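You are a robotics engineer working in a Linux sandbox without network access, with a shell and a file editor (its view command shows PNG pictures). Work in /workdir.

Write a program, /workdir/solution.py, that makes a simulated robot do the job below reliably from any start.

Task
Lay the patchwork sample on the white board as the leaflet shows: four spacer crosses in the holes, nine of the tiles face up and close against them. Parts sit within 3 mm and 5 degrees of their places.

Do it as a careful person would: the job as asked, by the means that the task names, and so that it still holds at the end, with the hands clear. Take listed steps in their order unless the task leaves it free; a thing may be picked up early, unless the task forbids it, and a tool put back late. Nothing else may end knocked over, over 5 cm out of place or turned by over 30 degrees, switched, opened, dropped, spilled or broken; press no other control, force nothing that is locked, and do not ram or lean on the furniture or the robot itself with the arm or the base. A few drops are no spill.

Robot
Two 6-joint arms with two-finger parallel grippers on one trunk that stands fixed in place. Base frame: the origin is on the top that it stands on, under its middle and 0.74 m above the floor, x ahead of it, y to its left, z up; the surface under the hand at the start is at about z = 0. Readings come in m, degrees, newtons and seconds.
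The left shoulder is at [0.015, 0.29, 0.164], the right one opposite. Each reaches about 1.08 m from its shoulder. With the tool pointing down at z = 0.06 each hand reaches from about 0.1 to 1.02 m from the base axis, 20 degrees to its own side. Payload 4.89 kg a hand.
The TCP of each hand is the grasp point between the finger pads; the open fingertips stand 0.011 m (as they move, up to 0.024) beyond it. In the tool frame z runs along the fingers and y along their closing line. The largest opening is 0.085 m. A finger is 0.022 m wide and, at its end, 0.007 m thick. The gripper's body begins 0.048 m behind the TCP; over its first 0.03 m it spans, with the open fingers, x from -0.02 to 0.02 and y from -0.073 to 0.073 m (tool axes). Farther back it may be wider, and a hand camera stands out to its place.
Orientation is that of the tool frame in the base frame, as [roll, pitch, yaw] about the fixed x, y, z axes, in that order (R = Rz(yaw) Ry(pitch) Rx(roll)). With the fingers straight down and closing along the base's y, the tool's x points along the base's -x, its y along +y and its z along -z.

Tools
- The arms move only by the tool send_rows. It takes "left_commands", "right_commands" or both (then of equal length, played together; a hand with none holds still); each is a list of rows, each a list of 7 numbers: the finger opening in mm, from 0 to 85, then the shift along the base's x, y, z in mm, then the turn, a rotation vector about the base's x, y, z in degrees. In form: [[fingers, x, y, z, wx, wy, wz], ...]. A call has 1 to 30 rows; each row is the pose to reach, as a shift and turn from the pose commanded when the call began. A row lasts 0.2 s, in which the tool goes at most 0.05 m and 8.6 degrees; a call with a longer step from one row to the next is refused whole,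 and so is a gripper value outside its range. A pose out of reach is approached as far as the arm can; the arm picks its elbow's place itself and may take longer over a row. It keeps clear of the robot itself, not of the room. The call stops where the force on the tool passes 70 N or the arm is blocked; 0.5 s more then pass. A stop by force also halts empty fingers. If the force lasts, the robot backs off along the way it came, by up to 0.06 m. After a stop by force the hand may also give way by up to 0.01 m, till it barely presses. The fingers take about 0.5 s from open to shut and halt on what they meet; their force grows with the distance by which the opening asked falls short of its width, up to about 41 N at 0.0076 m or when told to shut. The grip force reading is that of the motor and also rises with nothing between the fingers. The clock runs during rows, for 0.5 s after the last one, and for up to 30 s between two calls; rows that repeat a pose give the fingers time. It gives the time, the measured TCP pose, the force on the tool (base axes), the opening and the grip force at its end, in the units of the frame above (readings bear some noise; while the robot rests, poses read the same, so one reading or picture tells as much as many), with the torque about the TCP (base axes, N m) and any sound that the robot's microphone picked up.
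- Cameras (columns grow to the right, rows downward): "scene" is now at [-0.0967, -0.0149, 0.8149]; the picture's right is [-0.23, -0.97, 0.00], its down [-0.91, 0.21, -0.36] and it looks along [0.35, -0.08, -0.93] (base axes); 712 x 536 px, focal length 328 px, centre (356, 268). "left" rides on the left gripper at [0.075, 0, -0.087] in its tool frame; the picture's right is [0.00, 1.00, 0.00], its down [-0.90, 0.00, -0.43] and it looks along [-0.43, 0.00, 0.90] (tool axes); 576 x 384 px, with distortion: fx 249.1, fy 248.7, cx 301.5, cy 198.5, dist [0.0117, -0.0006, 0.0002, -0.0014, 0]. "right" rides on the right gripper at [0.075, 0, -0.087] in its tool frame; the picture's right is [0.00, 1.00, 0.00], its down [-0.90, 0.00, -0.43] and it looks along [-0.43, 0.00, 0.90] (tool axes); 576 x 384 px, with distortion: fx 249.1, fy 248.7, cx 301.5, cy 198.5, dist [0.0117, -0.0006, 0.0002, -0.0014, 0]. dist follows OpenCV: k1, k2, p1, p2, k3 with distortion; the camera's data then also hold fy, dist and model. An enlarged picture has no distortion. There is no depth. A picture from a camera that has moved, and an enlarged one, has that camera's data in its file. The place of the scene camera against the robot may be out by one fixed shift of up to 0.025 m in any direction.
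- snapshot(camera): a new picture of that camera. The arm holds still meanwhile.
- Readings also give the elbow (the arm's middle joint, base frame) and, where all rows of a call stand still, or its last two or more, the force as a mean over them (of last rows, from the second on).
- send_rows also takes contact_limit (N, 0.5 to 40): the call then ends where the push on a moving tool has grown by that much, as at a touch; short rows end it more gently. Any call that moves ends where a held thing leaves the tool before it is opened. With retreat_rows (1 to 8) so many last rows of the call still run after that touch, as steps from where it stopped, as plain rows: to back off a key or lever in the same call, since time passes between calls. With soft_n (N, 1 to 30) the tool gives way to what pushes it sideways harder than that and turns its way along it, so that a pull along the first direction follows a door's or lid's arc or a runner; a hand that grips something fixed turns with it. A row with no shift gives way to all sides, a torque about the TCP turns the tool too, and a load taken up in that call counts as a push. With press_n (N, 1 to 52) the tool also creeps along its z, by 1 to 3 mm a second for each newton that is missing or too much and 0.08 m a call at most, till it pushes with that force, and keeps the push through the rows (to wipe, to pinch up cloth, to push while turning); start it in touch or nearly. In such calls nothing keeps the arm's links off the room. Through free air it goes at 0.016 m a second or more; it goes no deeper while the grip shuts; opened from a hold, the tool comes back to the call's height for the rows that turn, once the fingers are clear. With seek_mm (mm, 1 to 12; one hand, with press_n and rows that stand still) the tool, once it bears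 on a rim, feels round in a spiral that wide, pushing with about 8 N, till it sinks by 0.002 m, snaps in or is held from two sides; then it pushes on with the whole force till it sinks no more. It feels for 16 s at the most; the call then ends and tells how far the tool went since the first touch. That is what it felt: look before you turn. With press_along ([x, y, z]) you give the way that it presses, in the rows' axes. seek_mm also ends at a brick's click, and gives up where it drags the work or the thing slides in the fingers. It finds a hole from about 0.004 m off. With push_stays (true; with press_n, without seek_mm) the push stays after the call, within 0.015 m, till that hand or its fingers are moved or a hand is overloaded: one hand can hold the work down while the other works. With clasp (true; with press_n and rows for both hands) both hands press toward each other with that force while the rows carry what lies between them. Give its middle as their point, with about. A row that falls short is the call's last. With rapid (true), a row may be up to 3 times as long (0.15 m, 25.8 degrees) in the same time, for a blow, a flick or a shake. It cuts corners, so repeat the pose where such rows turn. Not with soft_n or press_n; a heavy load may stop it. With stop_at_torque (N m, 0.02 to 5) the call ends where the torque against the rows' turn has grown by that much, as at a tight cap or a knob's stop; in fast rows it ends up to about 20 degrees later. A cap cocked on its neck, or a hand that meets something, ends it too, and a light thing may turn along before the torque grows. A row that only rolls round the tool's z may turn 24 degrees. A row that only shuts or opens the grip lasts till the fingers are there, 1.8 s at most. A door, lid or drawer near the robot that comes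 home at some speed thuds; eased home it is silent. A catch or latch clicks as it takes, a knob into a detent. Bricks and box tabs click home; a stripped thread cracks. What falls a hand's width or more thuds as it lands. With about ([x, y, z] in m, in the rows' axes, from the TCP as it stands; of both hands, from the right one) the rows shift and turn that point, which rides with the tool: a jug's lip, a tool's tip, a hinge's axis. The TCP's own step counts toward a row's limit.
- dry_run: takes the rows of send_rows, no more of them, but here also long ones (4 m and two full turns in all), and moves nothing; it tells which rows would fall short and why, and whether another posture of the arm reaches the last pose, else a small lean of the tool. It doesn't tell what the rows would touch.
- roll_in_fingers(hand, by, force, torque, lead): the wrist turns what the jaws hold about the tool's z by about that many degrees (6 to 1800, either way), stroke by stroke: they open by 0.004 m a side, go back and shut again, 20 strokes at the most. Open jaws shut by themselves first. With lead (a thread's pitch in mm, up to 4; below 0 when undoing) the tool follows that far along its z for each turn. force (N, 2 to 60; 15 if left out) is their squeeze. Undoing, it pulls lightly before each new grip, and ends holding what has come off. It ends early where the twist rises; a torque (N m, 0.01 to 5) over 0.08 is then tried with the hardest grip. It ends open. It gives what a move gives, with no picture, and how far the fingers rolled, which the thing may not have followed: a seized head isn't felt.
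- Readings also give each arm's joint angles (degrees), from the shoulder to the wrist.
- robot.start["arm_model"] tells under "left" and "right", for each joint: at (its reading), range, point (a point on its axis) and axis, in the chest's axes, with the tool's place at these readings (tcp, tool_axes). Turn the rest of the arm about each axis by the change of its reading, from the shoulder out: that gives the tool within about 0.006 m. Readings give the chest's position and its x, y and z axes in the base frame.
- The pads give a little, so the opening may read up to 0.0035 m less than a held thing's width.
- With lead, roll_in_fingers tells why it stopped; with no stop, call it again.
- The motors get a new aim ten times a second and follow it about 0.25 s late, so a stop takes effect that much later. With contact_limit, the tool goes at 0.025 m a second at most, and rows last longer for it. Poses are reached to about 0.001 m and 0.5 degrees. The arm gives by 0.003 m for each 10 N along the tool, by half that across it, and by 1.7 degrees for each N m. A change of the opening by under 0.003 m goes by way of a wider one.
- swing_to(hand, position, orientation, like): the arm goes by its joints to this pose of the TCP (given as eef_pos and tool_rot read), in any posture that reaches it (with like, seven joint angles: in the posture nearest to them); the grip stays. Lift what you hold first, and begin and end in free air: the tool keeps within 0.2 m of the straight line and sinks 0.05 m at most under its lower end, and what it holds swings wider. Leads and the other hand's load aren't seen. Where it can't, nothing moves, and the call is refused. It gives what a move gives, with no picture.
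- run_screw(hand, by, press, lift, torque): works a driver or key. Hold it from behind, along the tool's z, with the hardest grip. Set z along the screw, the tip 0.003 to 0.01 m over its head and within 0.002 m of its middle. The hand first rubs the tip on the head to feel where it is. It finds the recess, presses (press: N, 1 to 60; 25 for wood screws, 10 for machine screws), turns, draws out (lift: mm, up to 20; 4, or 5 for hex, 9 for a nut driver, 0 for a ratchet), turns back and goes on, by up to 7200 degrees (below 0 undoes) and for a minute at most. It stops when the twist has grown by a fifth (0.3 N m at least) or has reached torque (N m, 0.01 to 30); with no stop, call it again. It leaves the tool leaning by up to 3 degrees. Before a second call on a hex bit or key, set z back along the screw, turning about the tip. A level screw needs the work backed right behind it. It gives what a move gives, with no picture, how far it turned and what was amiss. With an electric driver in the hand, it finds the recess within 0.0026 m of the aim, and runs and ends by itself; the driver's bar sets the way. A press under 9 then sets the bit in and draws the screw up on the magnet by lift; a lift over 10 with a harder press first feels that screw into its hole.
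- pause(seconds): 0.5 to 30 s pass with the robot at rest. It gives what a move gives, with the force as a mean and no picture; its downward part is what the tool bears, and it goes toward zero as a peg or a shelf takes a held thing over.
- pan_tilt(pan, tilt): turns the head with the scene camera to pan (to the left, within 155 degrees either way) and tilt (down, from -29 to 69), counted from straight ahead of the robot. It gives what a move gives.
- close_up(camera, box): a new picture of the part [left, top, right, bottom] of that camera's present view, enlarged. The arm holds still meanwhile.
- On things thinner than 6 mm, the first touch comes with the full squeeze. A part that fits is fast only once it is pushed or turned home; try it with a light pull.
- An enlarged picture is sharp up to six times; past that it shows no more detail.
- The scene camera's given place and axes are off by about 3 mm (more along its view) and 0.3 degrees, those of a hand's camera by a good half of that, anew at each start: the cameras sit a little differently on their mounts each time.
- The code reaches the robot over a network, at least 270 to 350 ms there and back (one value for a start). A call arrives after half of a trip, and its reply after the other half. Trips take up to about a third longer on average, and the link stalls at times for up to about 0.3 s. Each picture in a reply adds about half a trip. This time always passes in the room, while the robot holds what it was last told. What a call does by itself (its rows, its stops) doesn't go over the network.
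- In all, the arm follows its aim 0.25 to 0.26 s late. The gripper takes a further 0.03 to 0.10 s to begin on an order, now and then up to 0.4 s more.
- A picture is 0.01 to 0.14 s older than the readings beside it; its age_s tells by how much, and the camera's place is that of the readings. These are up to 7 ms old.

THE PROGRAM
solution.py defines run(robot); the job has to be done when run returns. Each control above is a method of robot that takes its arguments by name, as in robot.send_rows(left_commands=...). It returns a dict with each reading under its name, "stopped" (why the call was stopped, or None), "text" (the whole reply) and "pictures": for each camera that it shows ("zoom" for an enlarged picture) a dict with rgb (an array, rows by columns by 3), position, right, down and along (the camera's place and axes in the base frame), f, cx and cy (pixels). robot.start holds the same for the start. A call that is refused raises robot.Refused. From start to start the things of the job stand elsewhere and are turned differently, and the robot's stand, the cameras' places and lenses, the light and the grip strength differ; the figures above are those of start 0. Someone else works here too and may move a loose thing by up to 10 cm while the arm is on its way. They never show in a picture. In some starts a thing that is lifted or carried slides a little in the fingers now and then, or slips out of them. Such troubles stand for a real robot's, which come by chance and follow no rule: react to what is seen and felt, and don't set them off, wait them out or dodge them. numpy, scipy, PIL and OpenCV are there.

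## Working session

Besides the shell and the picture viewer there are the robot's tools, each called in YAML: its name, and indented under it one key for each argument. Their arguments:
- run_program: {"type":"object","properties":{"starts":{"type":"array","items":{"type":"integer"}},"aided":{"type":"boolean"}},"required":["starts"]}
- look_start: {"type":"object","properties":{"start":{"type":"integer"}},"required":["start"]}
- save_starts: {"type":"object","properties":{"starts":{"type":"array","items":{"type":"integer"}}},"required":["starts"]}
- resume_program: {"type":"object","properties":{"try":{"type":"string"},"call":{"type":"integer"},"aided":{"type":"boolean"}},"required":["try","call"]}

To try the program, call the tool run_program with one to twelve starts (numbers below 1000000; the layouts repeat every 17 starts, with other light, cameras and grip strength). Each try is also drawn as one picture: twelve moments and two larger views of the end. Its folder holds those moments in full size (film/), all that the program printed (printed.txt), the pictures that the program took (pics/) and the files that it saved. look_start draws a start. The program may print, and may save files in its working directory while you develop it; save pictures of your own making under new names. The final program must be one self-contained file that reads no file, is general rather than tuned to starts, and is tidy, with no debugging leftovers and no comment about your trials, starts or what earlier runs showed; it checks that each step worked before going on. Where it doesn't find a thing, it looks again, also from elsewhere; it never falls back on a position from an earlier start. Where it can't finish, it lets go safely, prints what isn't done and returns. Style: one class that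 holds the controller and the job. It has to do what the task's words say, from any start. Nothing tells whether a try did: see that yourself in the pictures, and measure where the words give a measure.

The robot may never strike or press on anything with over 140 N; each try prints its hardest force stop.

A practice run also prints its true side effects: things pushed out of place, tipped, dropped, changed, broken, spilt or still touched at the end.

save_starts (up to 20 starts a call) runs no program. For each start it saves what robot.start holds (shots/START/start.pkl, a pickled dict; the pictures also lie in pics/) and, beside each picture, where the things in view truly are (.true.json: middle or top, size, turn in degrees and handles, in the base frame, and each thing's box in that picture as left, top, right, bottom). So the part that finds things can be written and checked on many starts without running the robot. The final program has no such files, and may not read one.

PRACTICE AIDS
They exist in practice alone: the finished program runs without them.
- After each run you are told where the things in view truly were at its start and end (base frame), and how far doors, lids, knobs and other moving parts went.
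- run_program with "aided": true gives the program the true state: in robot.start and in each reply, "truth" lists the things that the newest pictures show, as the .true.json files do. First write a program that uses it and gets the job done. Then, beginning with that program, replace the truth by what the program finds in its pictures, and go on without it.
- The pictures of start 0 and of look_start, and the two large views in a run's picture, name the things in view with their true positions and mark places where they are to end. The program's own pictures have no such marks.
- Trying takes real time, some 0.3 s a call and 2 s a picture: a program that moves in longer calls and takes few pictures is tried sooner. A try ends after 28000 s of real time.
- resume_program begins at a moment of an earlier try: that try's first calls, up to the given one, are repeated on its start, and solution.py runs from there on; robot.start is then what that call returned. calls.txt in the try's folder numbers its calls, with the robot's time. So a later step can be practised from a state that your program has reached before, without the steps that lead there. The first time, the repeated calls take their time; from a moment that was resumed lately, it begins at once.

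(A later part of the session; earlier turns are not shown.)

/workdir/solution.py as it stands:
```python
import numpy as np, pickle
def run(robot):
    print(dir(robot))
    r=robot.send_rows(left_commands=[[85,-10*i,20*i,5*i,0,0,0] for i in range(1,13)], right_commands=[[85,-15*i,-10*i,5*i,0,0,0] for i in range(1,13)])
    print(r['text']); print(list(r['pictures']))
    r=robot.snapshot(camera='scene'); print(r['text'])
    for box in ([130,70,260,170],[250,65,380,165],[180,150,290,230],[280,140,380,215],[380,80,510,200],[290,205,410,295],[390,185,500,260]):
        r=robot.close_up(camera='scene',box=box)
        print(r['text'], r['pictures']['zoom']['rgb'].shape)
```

run_program:
  starts: [1]
  aided: true

```text
start 1: the program ran to its end; ended at 7 s after 9 calls; force stops 0; side effects: none; picture: runs/003_start1/film.png
truly, at the start (base frame, m): spacer cross middle [0.361, -0.224, 0.018], turned -143.0 degrees; spacer cross middle [0.375, -0.277, 0.018], turned -125.0 degrees; spacer cross middle [0.282, -0.369, 0.018], turned 140.0 degrees; spacer cross middle [0.321, -0.458, 0.018], turned 176.0 degrees; daisy tile middle [0.329, 0.241, 0.005], turned -100.0 degrees; trellis tile middle [0.295, -0.231, 0.005], turned -74.0 degrees; star tile middle [0.06, 0.15, 0.005], turned 135.0 degrees; wheel tile middle [0.06, -0.244, 0.005], turned 144.0 degrees; diamond tile middle [0.418, 0.141, 0.005], turned 77.0 degrees; chequered tile middle [0.168, 0.088, 0.005], turned -19.0 degrees; petal tile middle [0.12, -0.069, 0.005], turned -76.0 degrees; lattice tile middle [0.428, 0.217, 0.005], turned -88.0 degrees; pattern card middle [0.566, -0.371, 0.111], turned -86.0 degrees; leaflet middle [0.577, 0.074, 0.133], turned -87.0 degrees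; spacer stand middle [0.42, -0.31, 0.009], turned -90.0 degrees; striped tile middle [0.34, 0.13, 0.005], turned -90.0 degrees
truly, at the end (base frame, m): spacer cross middle [0.361, -0.224, 0.018], turned -143.0 degrees; spacer cross middle [0.375, -0.277, 0.018], turned -125.0 degrees; spacer cross middle [0.282, -0.369, 0.018], turned 140.0 degrees; spacer cross middle [0.321, -0.458, 0.018], turned 176.0 degrees; daisy tile middle [0.329, 0.241, 0.005], turned -100.0 degrees; trellis tile middle [0.295, -0.231, 0.005], turned -74.0 degrees; star tile middle [0.06, 0.15, 0.005], turned 135.0 degrees; wheel tile middle [0.06, -0.244, 0.005], turned 144.0 degrees; diamond tile middle [0.418, 0.141, 0.005], turned 77.0 degrees; chequered tile middle [0.168, 0.088, 0.005], turned -19.0 degrees; petal tile middle [0.12, -0.069, 0.005], turned -76.0 degrees; square pattern tile middle [0.179, -0.4, 0.005], turned 3.0 degrees; lattice tile middle [0.428, 0.217, 0.005], turned -88.0 degrees; pattern card middle [0.566, -0.371, 0.111], turned -86.0 degrees; spacer stand middle [0.42, -0.31, 0.009], turned -90.0 degrees; cube pattern tile middle [0.25, 0.22, 0.005], turned -90.0 degrees
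['Refused', '__class__', '__delattr__', '__dict__', '__dir__', '__doc__', '__eq__', '__firstlineno__', '__format__', '__ge__', '__getattr__', '__getattribute__', '__getstate__', '__gt__', '__hash__', '__init__', '__init_subclass__', '__le__', '__lt__', '__module__', '__ne__', '__new__', '__reduce__', '__reduce_ex__', '__repr__', '__setattr__', '__sizeof__', '__static_attributes__', '__str__', '__subclasshook__', '__weakref__', '_answer', '_n', 'start']
time_s: 3.1
left_eef_pos: [0.4551, 0.4271, 0.3396]
left_tool_rot: [-179.8, 0.1, 180.0]
left_wrist_force: [-0.9, -0.6, -0.7]
left_ft_torque: [-0.01, -0.01, 0.01]
left_finger_gap: 0.0851
left_grasp_force: 0.0
left_joint angles: [-21.0, -16.5, 0.0, 105.0, 88.5, 89.8, -21.0]
left_elbow: [-0.0502, 0.3714, 0.5716]
right_eef_pos: [0.3691, -0.4927, 0.3238]
right_tool_rot: [-179.9, 0.2, -179.9]
right_wrist_force: [0.3, 0.4, 0.0]
right_ft_torque: [0.0, -0.03, 0.0]
right_finger_gap: 0.0856
right_grasp_force: 0.1
right_joint angles: [-38.3, -28.7, 0.0, 114.5, 86.0, 89.9, -38.3]
right_elbow: [-0.0937, -0.2858, 0.537]
left joints allow a turn about the tool's z of: [150.0, -190.0]
right joints allow a turn about the tool's z of: [210.0, -130.0]
chest position: [0.0002, 0.0001, 0.1641]
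chest axes: [[1.0, 0.0, 0.0], [0.0, 1.0, 0.0], [0.0, 0.0, 1.0]]
head pan, tilt: [-9.0, 67.6]
[]
taken
5.36 times; it has an f, cx and cy of its own (536, 712, 3)
5.36 times; it has an f, cx and cy of its own (536, 712, 3)
6.47 times; it has an f, cx and cy of its own (536, 712, 3)
7.12 times; it has an f, cx and cy of its own (536, 712, 3)
4.47 times; it has an f, cx and cy of its own (536, 712, 3)
5.93 times; it has an f, cx and cy of its own (536, 712, 3)
6.47 times; it has an f, cx and cy of its own (536, 712, 3)
```

View /workdir/view/plot.png

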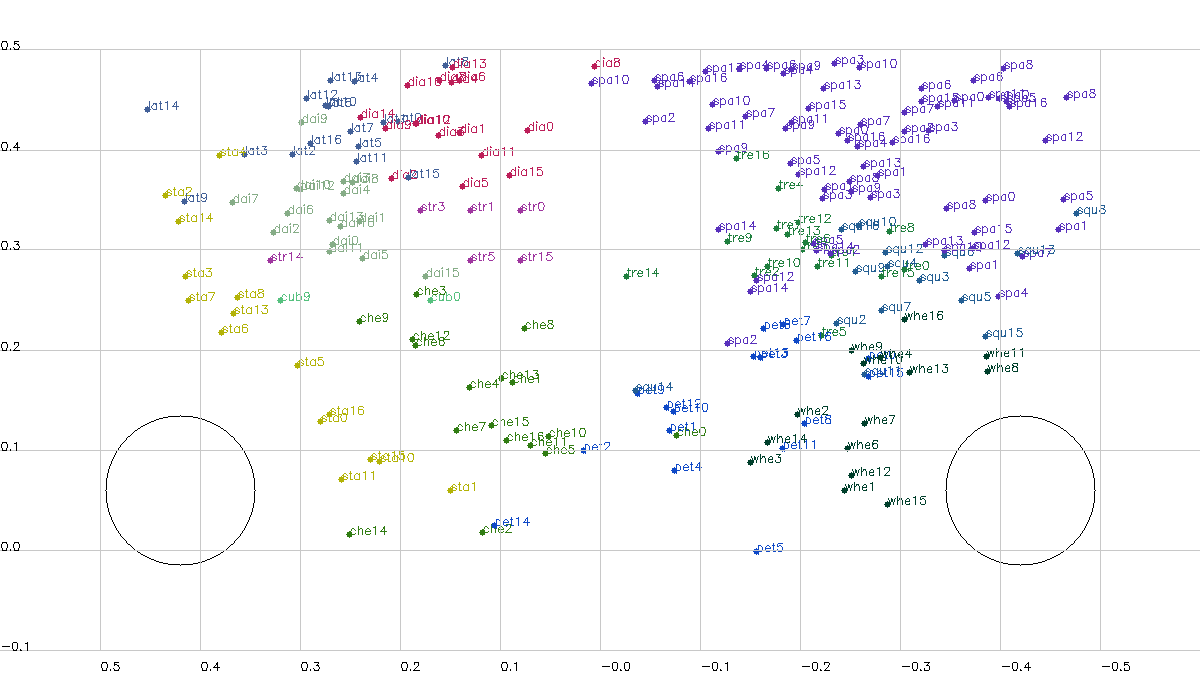

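```bash
cd /workdir; ls -R runs/003_start1; cat runs/003_start1/calls.txt; cd runs/003_start1/pics; python3 -c "
import cv2,glob,numpy as np
f=sorted(glob.glob('*zoom.png'));print(f)
a=[cv2.imread(x) for x in f]
cv2.imwrite('/workdir/view/a.png',np.vstack([np.hstack(a[:2]),np.hstack(a[2:4])]))
cv2.imwrite('/workdir/view/b.png',np.vstack([np.hstack(a[4:6]),np.hstack([a[6],a[6]*0])]))
"
```

```text
runs/003_start1:
calls.txt
film
film.png
pics
printed.txt
solution.py

runs/003_start1/film:
00_0s.png
01_0s.png
02_0s.png
03_3s.png
04_3s.png
05_3s.png
06_3s.png
07_3s.png
08_3s.png
09_7s.png
10_7s.png
11_7s.png

runs/003_start1/pics:
000_left.json
000_left.png
000_right.json
000_right.png
000_scene.json
000_scene.png
002_scene.json
002_scene.png
003_zoom.json
003_zoom.png
004_zoom.json
004_zoom.png
005_zoom.json
005_zoom.png
006_zoom.json
006_zoom.png
007_zoom.json
007_zoom.png
008_zoom.json
008_zoom.png
009_zoom.json
009_zoom.png
1 3.1 s send_rows
2 3.5 s snapshot
3 4.0 s close_up
4 4.4 s close_up
5 5.0 s close_up
6 5.4 s close_up
7 5.9 s close_up
8 6.4 s close_up
9 6.9 s close_up
['003_zoom.png', '004_zoom.png', '005_zoom.png', '006_zoom.png', '007_zoom.png', '008_zoom.png', '009_zoom.png']
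```

View /workdir/view/a.png

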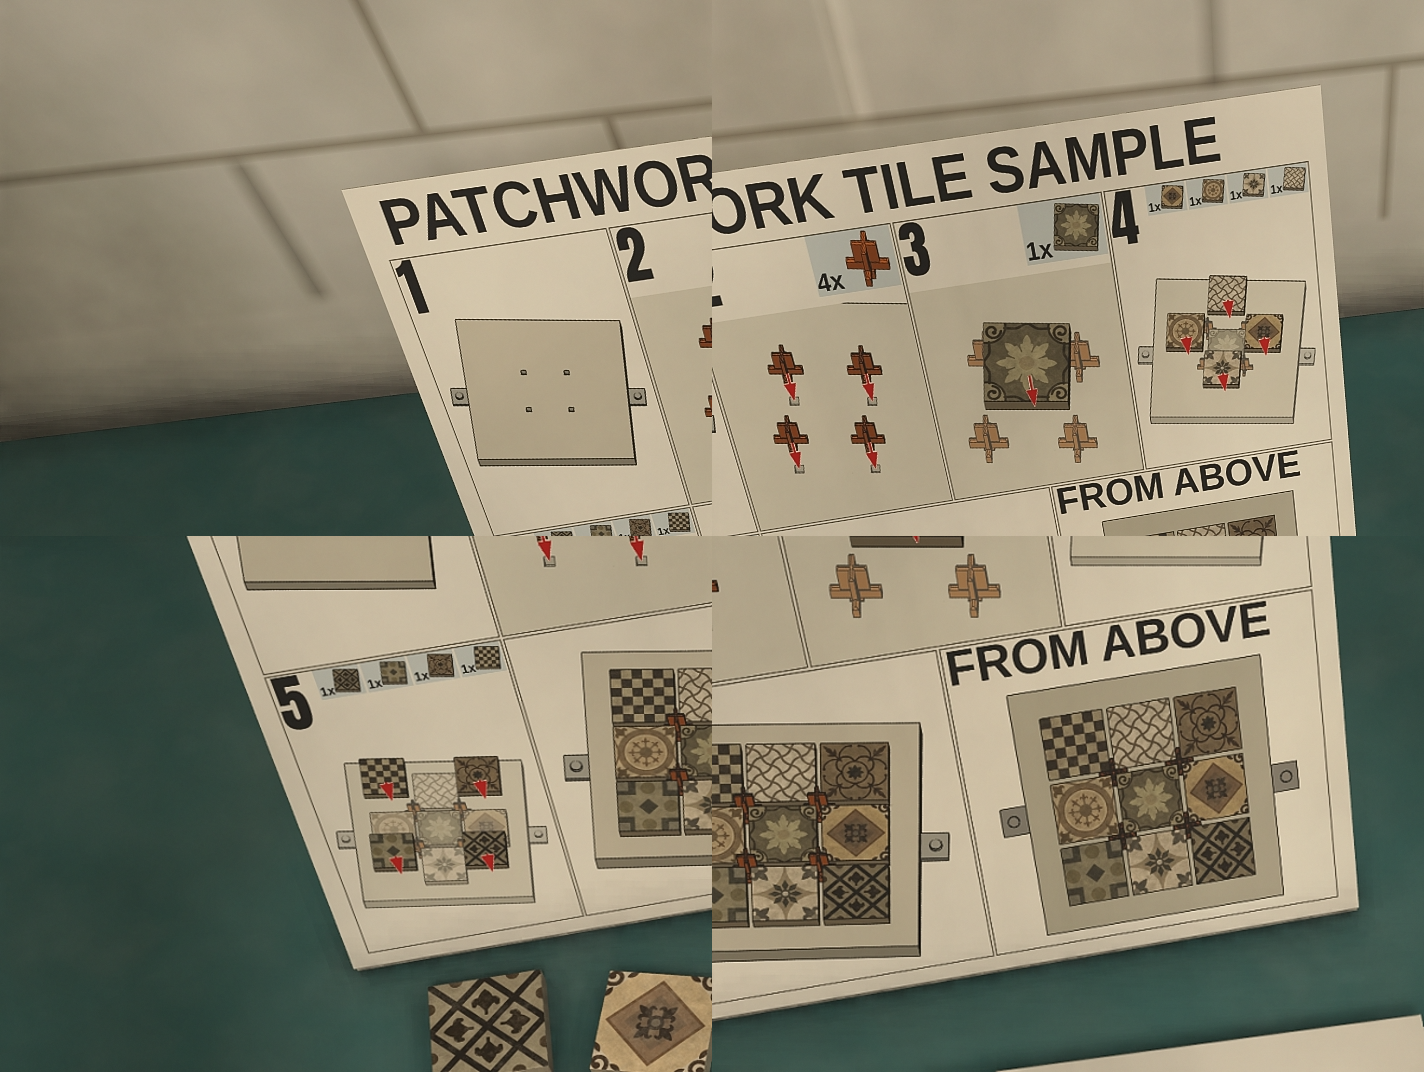

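View /workdir/view/b.png

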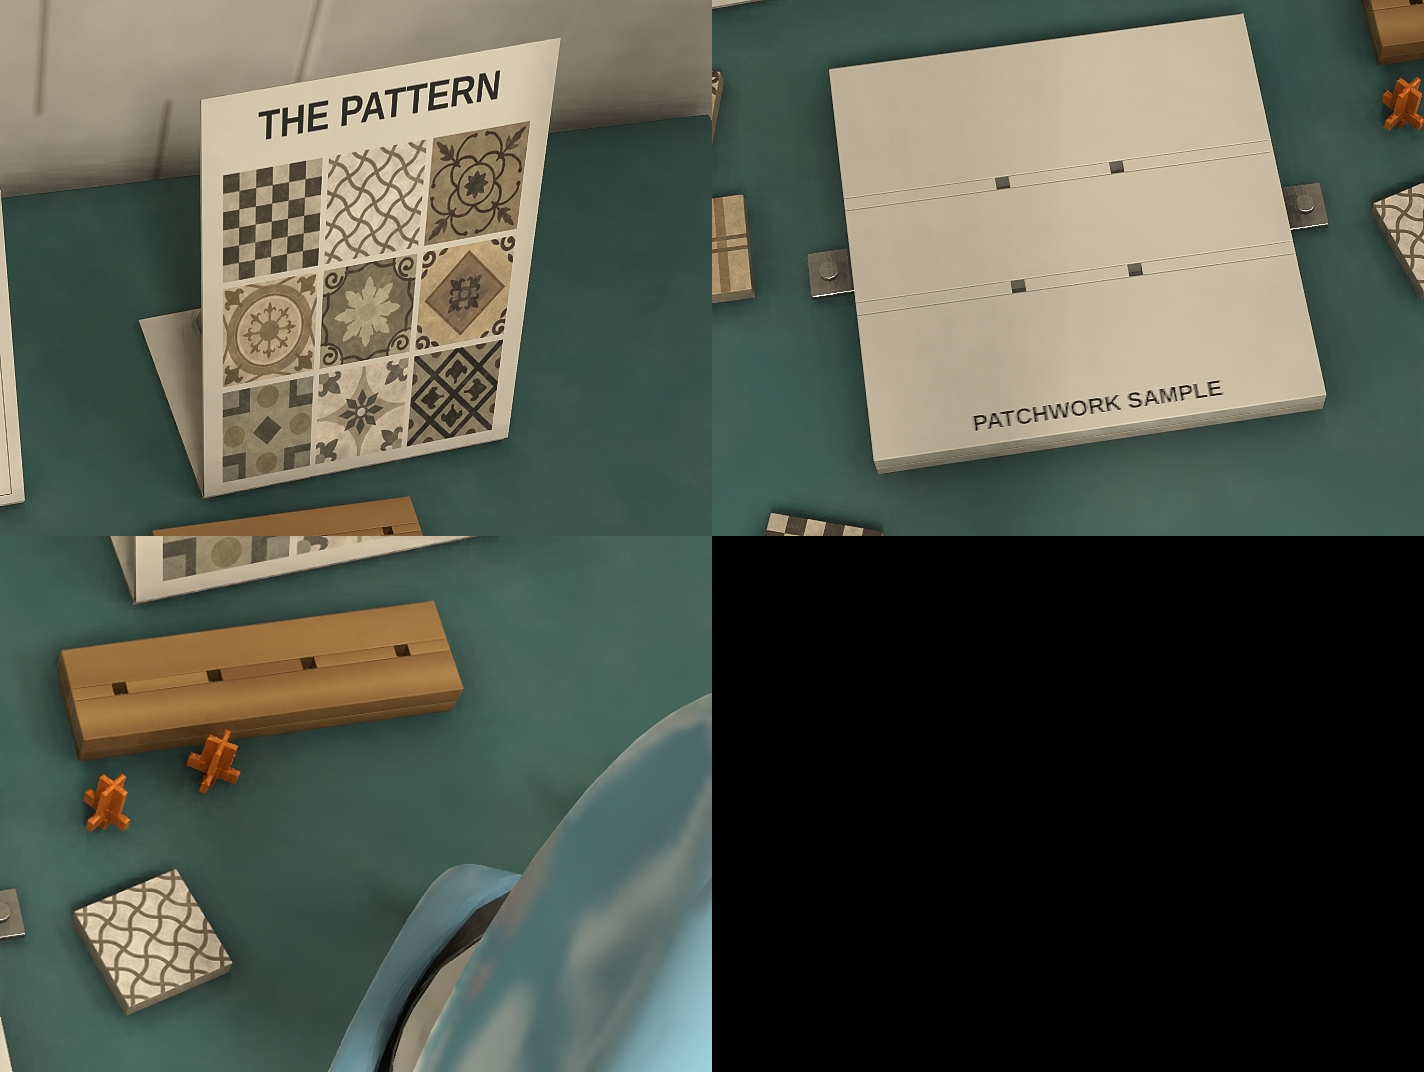

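View /workdir/runs/003_start1/film.png

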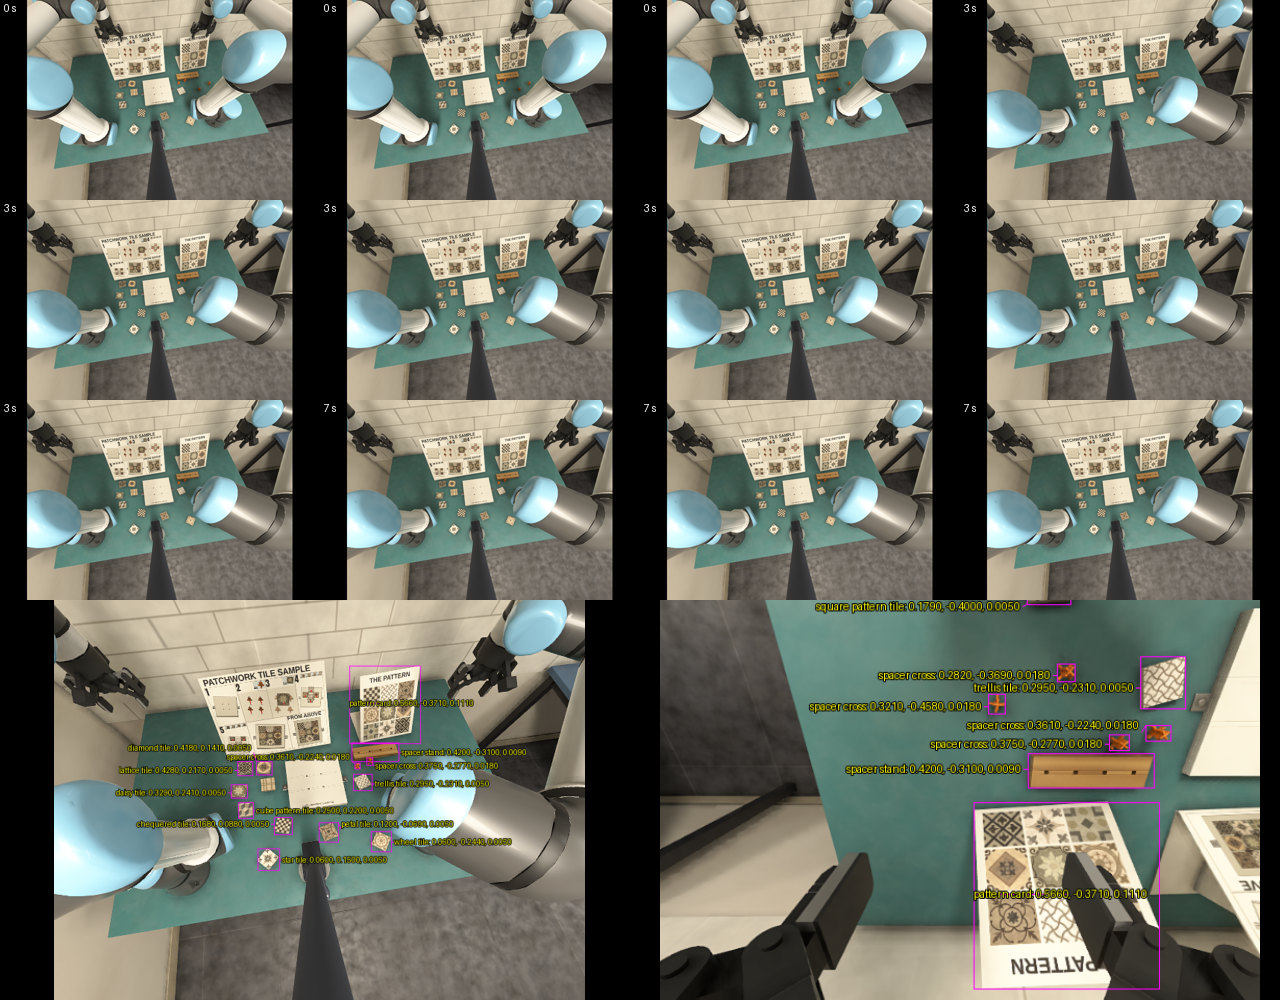

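```bash
cd /workdir; cat > dev/xlib.py <<'E'
import numpy as np, pickle, time, cv2
from scipy.spatial.transform import Rotation as Rot
def down(yaw=0,tilt=0):
    """yaw: heading of the camera's view (0 = looks ahead); tilt: fingers lean forward"""
    return Rot.from_euler('z',yaw,degrees=True).as_matrix()@Rot.from_euler('y',-tilt,degrees=True).as_matrix()@np.diag([-1.,1,-1])
class X:
    def __init__(s,robot):
        s.r=robot; s.last=dict(robot.start); s.gap={'left':85,'right':85}; s.log=[]
    def pose(s,h):
        return np.array(s.last[h+'_eef_pos']),Rot.from_euler('xyz',s.last[h+'_tool_rot'],degrees=True).as_matrix()
    def upd(s,r):
        s.last.update({k:v for k,v in r.items() if k!='pictures'}); return r
    def move(s,h,p=None,R=None,gap=None,step=.04,hold=1,**kw):
        p0,R0=s.pose(h)
        p=p0 if p is None else np.array(p,float); R=R0 if R is None else R
        if gap is not None: s.gap[h]=gap
        d=p-p0; w=Rot.from_matrix(R@R0.T).as_rotvec(degrees=True)
        n=int(max(1,np.ceil(np.linalg.norm(d)/step),np.ceil(np.linalg.norm(w)/8)))
        if n+hold>30:
            s.move(h,p0+d/2,Rot.from_rotvec(w/2,degrees=True).as_matrix()@R0,step=step,hold=0,**kw)
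            return s.move(h,p,R,step=step,hold=hold,**kw)
        rows=[[s.gap[h],*(d*1000*min(i,n)/n),*(w*min(i,n)/n)] for i in range(1,n+1+hold)]
        r=s.upd(s.r.send_rows(**{h+'_commands':[[float(v) for v in x] for x in rows]},**kw))
        q,Q=s.pose(h)
        print('move',h,np.round(p,4),'err',np.round((q-p)*1000,1),np.round(Rot.from_matrix(Q@R.T).as_rotvec(degrees=True),1),r['stopped'],r[h+'_wrist_force'],r[h+'_finger_gap'],r[h+'_joint angles'])
        return r
    def snap(s,cam,tag=''):
        p=s.r.snapshot(camera=cam)['pictures'][cam]; s.log.append((tag,cam,dict(s.last),p)); return p
    def zoom(s,cam,box,tag=''):
        p=s.r.close_up(camera=cam,box=[float(b) for b in box])['pictures']['zoom']; s.log.append((tag,cam,dict(s.last),p)); return p
    def zoom_at(s,h,P,k=4,tag=''):
        p,R=s.pose(h); c=R.T@(np.array(P)-p)-[.075,0,-.087]
        x=c[1]; y=c@[-.903,0,-.429]; z=c@[-.429,0,.903]
        u=301.5+249*x/z; v=198.5+249*y/z; w=288/k; hh=192/k
        u=np.clip(u,w,576-w); v=np.clip(v,hh,384-hh)
        return s.zoom(h,[u-w,v-hh,u+w,v+hh],tag)
    def save(s): pickle.dump(s.log,open('log.pkl','wb'))
E
cat dev/xlib.py - > solution.py <<'E'
def run(robot):
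    x=X(robot)
    T={}
    for o in robot.start['truth']: print(o)
    x.move('right',[.36,-.37,.33],down()); x.move('left',[.4,.3,.33],down())
    c=np.array([.282,-.369,.018])
    x.move('right',[.33,-.37,.10],down())
    x.snap('right'); 
    for yaw in (50,5,-40):
        R=down(yaw)
        x.move('right',c+[0,0,.045],R); x.zoom_at('right',c,3.5,'cross')
    x.snap('right')
    # camera straight above
    R=down(-40,-25.4); x.move('right',c+[0,0,.13]-R@[.075,0,-.087]+[0,0,.03],R); x.zoom_at('right',c,5,'top')
    x.move('right',[.3,-.2,.15],down())
    b=np.array([.31,-.05,.012])
    for yaw in (0,90,-60):
        x.move('right',b+[0,0,.08],down(yaw)); x.snap('right','board'); x.zoom_at('right',b,2.5,'board')
    x.move('right',b+[0,0,.08],down(0))
    for g in (60,40,20,10,0):
        r=x.move('right',gap=g,hold=4); x.snap('right','gap%d'%g)
    print(r['text'])
    p,R=x.pose('right')
    for t in ([.06,-.244],[.046,-.287],[.12,-.069],[.179,-.4],[0,-.156],[.1,.017]):
        d=(np.array([*t,.15])-p)*1000
        r=robot.dry_run(right_commands=[[85,*map(float,d),0,0,0],[85,float(d[0]),float(d[1]),float(d[2]-130),0,0,0]])
        print(t,r)
    x.save()
E
```

```text
(no output)
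```

run_program:
  starts: [1]
  aided: true

```text
start 1: the program ran to its end; ended at 51 s after 40 calls; force stops 0; side effects: none; picture: runs/004_start1/film.png
truly, at the start (base frame, m): spacer cross middle [0.361, -0.224, 0.018], turned -143.0 degrees; spacer cross middle [0.375, -0.277, 0.018], turned -125.0 degrees; spacer cross middle [0.282, -0.369, 0.018], turned 140.0 degrees; spacer cross middle [0.321, -0.458, 0.018], turned 176.0 degrees; daisy tile middle [0.329, 0.241, 0.005], turned -100.0 degrees; trellis tile middle [0.295, -0.231, 0.005], turned -74.0 degrees; star tile middle [0.06, 0.15, 0.005], turned 135.0 degrees; wheel tile middle [0.06, -0.244, 0.005], turned 144.0 degrees; diamond tile middle [0.418, 0.141, 0.005], turned 77.0 degrees; chequered tile middle [0.168, 0.088, 0.005], turned -19.0 degrees; petal tile middle [0.12, -0.069, 0.005], turned -76.0 degrees; lattice tile middle [0.428, 0.217, 0.005], turned -88.0 degrees; pattern card middle [0.566, -0.371, 0.111], turned -86.0 degrees; leaflet middle [0.577, 0.074, 0.133], turned -87.0 degrees; spacer stand middle [0.42, -0.31, 0.009], turned -90.0 degrees; striped tile middle [0.34, 0.13, 0.005], turned -90.0 degrees
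truly, at the end (base frame, m): spacer cross middle [0.361, -0.224, 0.018], turned -143.0 degrees; spacer cross middle [0.375, -0.277, 0.018], turned -125.0 degrees; spacer cross middle [0.282, -0.369, 0.018], turned 140.0 degrees; spacer cross middle [0.321, -0.458, 0.018], turned 176.0 degrees; daisy tile middle [0.329, 0.241, 0.005], turned -100.0 degrees; trellis tile middle [0.295, -0.231, 0.005], turned -74.0 degrees; star tile middle [0.06, 0.15, 0.005], turned 135.0 degrees; wheel tile middle [0.06, -0.244, 0.005], turned 144.0 degrees; diamond tile middle [0.418, 0.141, 0.005], turned 77.0 degrees; chequered tile middle [0.168, 0.088, 0.005], turned -19.0 degrees; petal tile middle [0.12, -0.069, 0.005], turned -76.0 degrees; square pattern tile middle [0.179, -0.4, 0.005], turned 3.0 degrees; lattice tile middle [0.428, 0.217, 0.005], turned -88.0 degrees; striped tile middle [0.34, 0.13, 0.005], turned -90.0 degrees; leaflet middle [0.577, 0.074, 0.133], turned -87.0 degrees; cube pattern tile middle [0.25, 0.22, 0.005], turned -90.0 degrees
ow 2 (row 2: the arm would meet the robot's body; short by 0.044 m and 0.0 degrees; no clear posture reaches the last pose from here; it does with the tool turned by [-15.0, 0.0, 0.0] degrees about the base axes)", 'truth': [{'name': 'spacer cross', 'centre': [0.361, -0.224, 0.018], 'size': [0.024, 0.024, 0.035], 'yaw': -143.0, 'tilt': 0, 'foot_top_z': [0.0, 0.035]}, {'name': 'spacer cross', 'centre': [0.375, -0.277, 0.018], 'size': [0.024, 0.024, 0.035], 'yaw': -125.0, 'tilt': 0, 'foot_top_z': [0.0, 0.035]}, {'name': 'spacer cross', 'centre': [0.282, -0.369, 0.018], 'size': [0.024, 0.024, 0.035], 'yaw': 140.0, 'tilt': 0, 'foot_top_z': [0.0, 0.035]}, {'name': 'spacer cross', 'centre': [0.321, -0.458, 0.018], 'size': [0.024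, 0.024, 0.035], 'yaw': 176.0, 'tilt': 0, 'foot_top_z': [0.0, 0.035]}, {'name': 'daisy tile', 'centre': [0.329, 0.241, 0.005], 'size': [0.052, 0.052, 0.01], 'yaw': -100.0, 'tilt': 0, 'foot_top_z': [0.0, 0.01]}, {'name': 'trellis tile', 'centre': [0.295, -0.231, 0.005], 'size': [0.052, 0.052, 0.01], 'yaw': -74.0, 'tilt': 0, 'foot_top_z': [0.0, 0.01]}, {'name': 'star tile', 'centre': [0.06, 0.15, 0.005], 'size': [0.052, 0.052, 0.01], 'yaw': 135.0, 'tilt': 0, 'foot_top_z': [0.0, 0.01]}, {'name': 'wheel tile', 'centre': [0.06, -0.244, 0.005], 'size': [0.052, 0.052, 0.01], 'yaw': 144.0, 'tilt': 0, 'foot_top_z': [0.0, 0.01]}, {'name': 'diamond tile', 'centre': [0.418, 0.141, 0.005], 'size': [0.052, 0.052, 0.01], 'yaw': 77.0, 'tilt': 0, 'foot_top_z': [0.0, 0.01]}, {'name': 'chequered tile', 'centre': [0.168, 0.088, 0.005], 'size': [0.052, 0.052, 0.01], 'yaw': -19.0, 'tilt': 0, 'foot_top_z': [0.0, 0.01]}, {'name': 'petal tile', 'centre': [0.12, -0.069, 0.005], 'size': [0.052, 0.052, 0.01], 'yaw': -76.0, 'tilt': 0, 'foot_top_z': [0.0, 0.01]}, {'name': 'lattice tile', 'centre': [0.428, 0.217, 0.005], 'size': [0.052, 0.052, 0.01], 'yaw': -88.0, 'tilt': 0, 'foot_top_z': [0.0, 0.01]}, {'name': 'striped tile', 'centre': [0.34, 0.13, 0.005], 'size': [0.052, 0.052, 0.01], 'yaw': -90.0, 'tilt': 0, 'foot_top_z': [0.0, 0.01]}, {'name': 'leaflet', 'centre': [0.577, 0.074, 0.133], 'size': [0.42, 0.193, 0.265], 'yaw': -87.0, 'tilt': 0, 'foot_top_z': [0.0, 0.265]}, {'name': 'cube pattern tile', 'centre': [0.25, 0.22, 0.005], 'size': [0.052, 0.052, 0.01], 'yaw': -90.0, 'tilt': 0, 'foot_top_z': [0.0, 0.01]}, {'name': 'spacer stand', 'centre': [0.42, -0.31, 0.009], 'size': [0.18, 0.05, 0.018], 'yaw': -90.0, 'tilt': 0, 'foot_top_z': [0.0, 0.018]}], 'pictures': {}}
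```

```bash
cd /workdir; ls runs/004_start1; sed "s/'truth'.*//" runs/004_start1/printed.txt | cut -c1-420 | tail -n +17; cat > dev/sheet.py <<'E'
import sys,cv2,numpy as np
def sheet(ims,out,cols=3,w=None):
    ims=[cv2.imread(i) if isinstance(i,str) else i for i in ims]
    if w: ims=[cv2.resize(i,(w,int(i.shape[0]*w/i.shape[1])),interpolation=cv2.INTER_AREA) for i in ims]
    H=max(i.shape[0] for i in ims); W=max(i.shape[1] for i in ims)
    rows=-(-len(ims)//cols); o=np.zeros((rows*H,cols*W,3),np.uint8)
    for k,i in enumerate(ims): o[k//cols*H:k//cols*H+i.shape[0],k%cols*W:k%cols*W+i.shape[1]]=i
    cv2.imwrite(out,o)
if __name__=='__main__': sheet(sys.argv[3:],sys.argv[1],int(sys.argv[2]))
E
ls runs/004_start1/pics/*.png | tr '\n' ' '; cd runs/004_start1/pics; f=($(ls *.png | tail -n +4)); python3 /workdir/dev/sheet.py /workdir/view/a.png 3 ${f[@]:0:6};  python3 /workdir/dev/sheet.py /workdir/view/b.png 3 ${f[@]:6:3} ${f[@]:11:6}
```

```text
calls.txt
film
film.png
log.pkl
pics
printed.txt
solution.py
move right [ 0.36 -0.37  0.33] err [-0.3  0.  -0.5] [-0.2 -0.1  0.1] None [-0.2, 0.2, -0.3] 0.0856 [-16.6, -30.8, 0.0, 114.6, 84.0, 90.1, -16.6]
move left [0.4  0.3  0.33] err [ 0.8 -1.9  1.7] [-0.1 -0.1  0.1] None [-1.1, -0.1, -0.4] 0.0851 [-2.1, -21.5, 0.0, 109.4, 88.0, 89.9, -2.0]
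move right [ 0.33 -0.37  0.1 ] err [-1.3 -2.2 -0.9] [0.5 0.2 0.1] None [-0.6, 0.4, 0.3] 0.0856 [-19.7, -28.1, 0.0, 148.3, 119.8, 89.6, -19.8]
move right [ 0.282 -0.369  0.063] err [0.9 0.6 0.4] [-0.1 -0.2 -0.1] None [0.1, 0.5, 0.2] 0.0856 [-22.8, -36.3, 0.0, 157.2, 121.1, 90.0, -72.6]
move right [ 0.282 -0.369  0.063] err [0.2 1.5 1.2] [-0.3 -0.1 -0.3] None [-0.3, 0.8, 1.6] 0.0856 [-22.3, -36.5, 0.0, 157.1, 120.8, 90.2, -27.1]
move right [ 0.282 -0.369  0.063] err [-0.1  1.1 -0.1] [ 0.  -0.1 30.3] None [0.7, -0.2, 0.2] 0.0856 [-23.0, -36.6, 0.0, 157.3, 120.8, 89.9, -13.2]
move right [ 0.3053 -0.3886  0.0672] err [ 0.7 -0.5  0.4] [ 0.  -0.   0.1] None [-0.6, 0.3, 0.4] 0.0856 [-30.4, -12.8, 0.0, 142.4, 104.5, 85.9, 8.6]
move right [ 0.3  -0.2   0.15] err [-1.8  0.1  0.3] [-0.  -0.1 -0.2] None [0.7, 0.4, 0.7] 0.0856 [18.4, -22.2, 0.0, 137.1, 115.1, 90.1, 18.6]
move right [ 0.31  -0.05   0.092] err [ 3.   1.7 -0.7] [-0.2 -0.   0.3] None [0.3, 0.0, -0.5] 0.0856 [38.5, 4.2, 0.0, 126.2, 130.3, 90.1, 38.2]
move right [ 0.31  -0.05   0.092] err [-2.  -1.1  0.1] [-0.2  0.2 -0.1] None [-0.1, 0.1, 0.1] 0.0856 [38.6, 3.5, 0.0, 126.8, 130.0, 90.0, -51.4]
move right [ 0.31  -0.05   0.092] err [ 0.5 -0.5  0.6] [ 0.2  0.1 -0. ] None [0.0, 0.6, -0.3] 0.0856 [38.2, 3.5, 0.0, 126.8, 130.4, 89.8, 98.3]
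move right [ 0.31  -0.05   0.092] err [0.  0.7 0.7] [-0.2 -0.2  0.1] None [-0.1, 0.4, -0.7] 0.0856 [38.7, 3.7, 0.0, 126.6, 130.3, 90.3, 38.6]
move right [ 0.31   -0.0493  0.0927] err [ 0.   0.  -0.1] [0. 0. 0.] None [0.8, -0.4, -0.4] 0.0602 [38.7, 3.7, 0.0, 126.6, 130.3, 90.3, 38.6]
move right [ 0.31   -0.0493  0.0926] err [ 0.   0.  -0.1] [0. 0. 0.] None [-0.4, 0.6, 0.5] 0.0398 [38.7, 3.7, 0.0, 126.6, 130.3, 90.3, 38.6]
move right [ 0.31   -0.0493  0.0925] err [0. 0. 0.] [0. 0. 0.] None [0.5, -0.2, 0.7] 0.02 [38.7, 3.7, 0.0, 126.6, 130.3, 90.3, 38.6]
move right [ 0.31   -0.0493  0.0925] err [0. 0. 0.] [0. 0. 0.] None [-0.3, -0.7, -0.7] 0.0101 [38.7, 3.7, 0.0, 126.6, 130.3, 90.3, 38.6]
move right [ 0.31   -0.0493  0.0925] err [0. 0. 0.] [0. 0. 0.] None [-0.4, -0.3, 0.6] 0.0001 [38.7, 3.7, 0.0, 126.6, 130.3, 90.3, 38.6]
time_s: 48.0
left_eef_pos: [0.4012, 0.2976, 0.3318]
left_tool_rot: [180.0, 0.0, -180.0]
left_wrist_force: [-0.3, -0.2, 0.5]
left_mean force: [0.15, 0.06, -0.02]
left_ft_torque: [0.0, 0.0, 0.01]
left_finger_gap: 0.0851
left_grasp_force: 0.1
left_joint angles: [-2.0, -21.4, 0.0, 109.3, 87.9, 90.0, -1.9]
left_elbow: [-0.0969, 0.4057, 0.5592]
right_eef_pos: [0.31, -0.0493, 0.0925]
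right_tool_rot: [-179.8, 0.2, -179.9]
right_wrist_force: [-0.4, -0.3, 0.6]
right_mean force: [0.08, 0.1, 0.08]
right_ft_torque: [0.01, -0.03, -0.02]
right_finger_gap: 0.0001
right_grasp_force: 19.7
right_joint angles: [38.7, 3.7, 0.0, 126.6, 130.3, 90.3, 38.6]
right_elbow: [0.0788, -0.3992, 0.5896]
right joints allow a turn about the tool's z of: [130.0, -210.0]
chest position: [0.0002, 0.0001, 0.1641]
chest axes: [[1.0, 0.0, 0.0], [0.0, 1.0, 0.0], [0.0, 0.0, 1.0]]
head pan, tilt: [-9.0, 67.6]
[0.06, -0.244] {'stopped': None, 'text': "right hand would fall short: row 1, 2 (row 1: the arm would meet the robot's body; short by 0.009 m and 0.0 degrees; no clear posture reaches the last pose from here; it does with the tool turned by [0.0, -15.0, 0.0] degrees about the base axes)", 'right hand would fall short': "row 1, 2 (row 1: the arm would meet the robot's body; short by 0.009 m and 0.0 degrees; no clear p
[0.046, -0.287] {'stopped': None, 'text': "right hand would fall short: row 1, 2 (row 1: the arm would meet the robot's body; short by 0.086 m and 0.0 degrees; no clear posture reaches the last pose from here; it does with the tool turned by [-30.0, 0.0, 0.0] degrees about the base axes)", 'right hand would fall short': "row 1, 2 (row 1: the arm would meet the robot's body; short by 0.086 m and 0.0 degrees; no clear 
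[0.12, -0.069] {'stopped': None, 'text': 'every row is in reach', 'every row is in reach': '', 
[0.179, -0.4] {'stopped': None, 'text': "right hand would fall short: row 1, 2 (row 1: the arm would meet the robot's body; short by 0.122 m and 0.0 degrees; no clear posture reaches the last pose from here)", 'right hand would fall short': "row 1, 2 (row 1: the arm would meet the robot's body; short by 0.122 m and 0.0 degrees; no clear posture reaches the last pose from here)", 
[0, -0.156] {'stopped': None, 'text': 'every row is in reach', 'every row is in reach': '', 
[0.1, 0.017] {'stopped': None, 'text': "right hand would fall short: row 2 (row 2: the arm would meet the robot's body; short by 0.044 m and 0.0 degrees; no clear posture reaches the last pose from here; it does with the tool turned by [-15.0, 0.0, 0.0] degrees about the base axes)", 'right hand would fall short': "row 2 (row 2: the arm would meet the robot's body; short by 0.044 m and 0.0 degrees; no clear posture r
runs/004_start1/pics/000_left.png runs/004_start1/pics/000_right.png runs/004_start1/pics/000_scene.png runs/004_start1/pics/005_right.png runs/004_start1/pics/007_zoom.png runs/004_start1/pics/010_zoom.png runs/004_start1/pics/012_zoom.png runs/004_start1/pics/013_right.png runs/004_start1/pics/015_zoom.png runs/004_start1/pics/019_right.png runs/004_start1/pics/020_zoom.png runs/004_start1/pics/023_right.png runs/004_start1/pics/024_zoom.png runs/004_start1/pics/027_right.png runs/004_start1/pics/028_zoom.png runs/004_start1/pics/032_right.png runs/004_start1/pics/034_right.png runs/004_start1/pics/037_right.png runs/004_start1/pics/039_right.png runs/004_start1/pics/042_right.png 
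```

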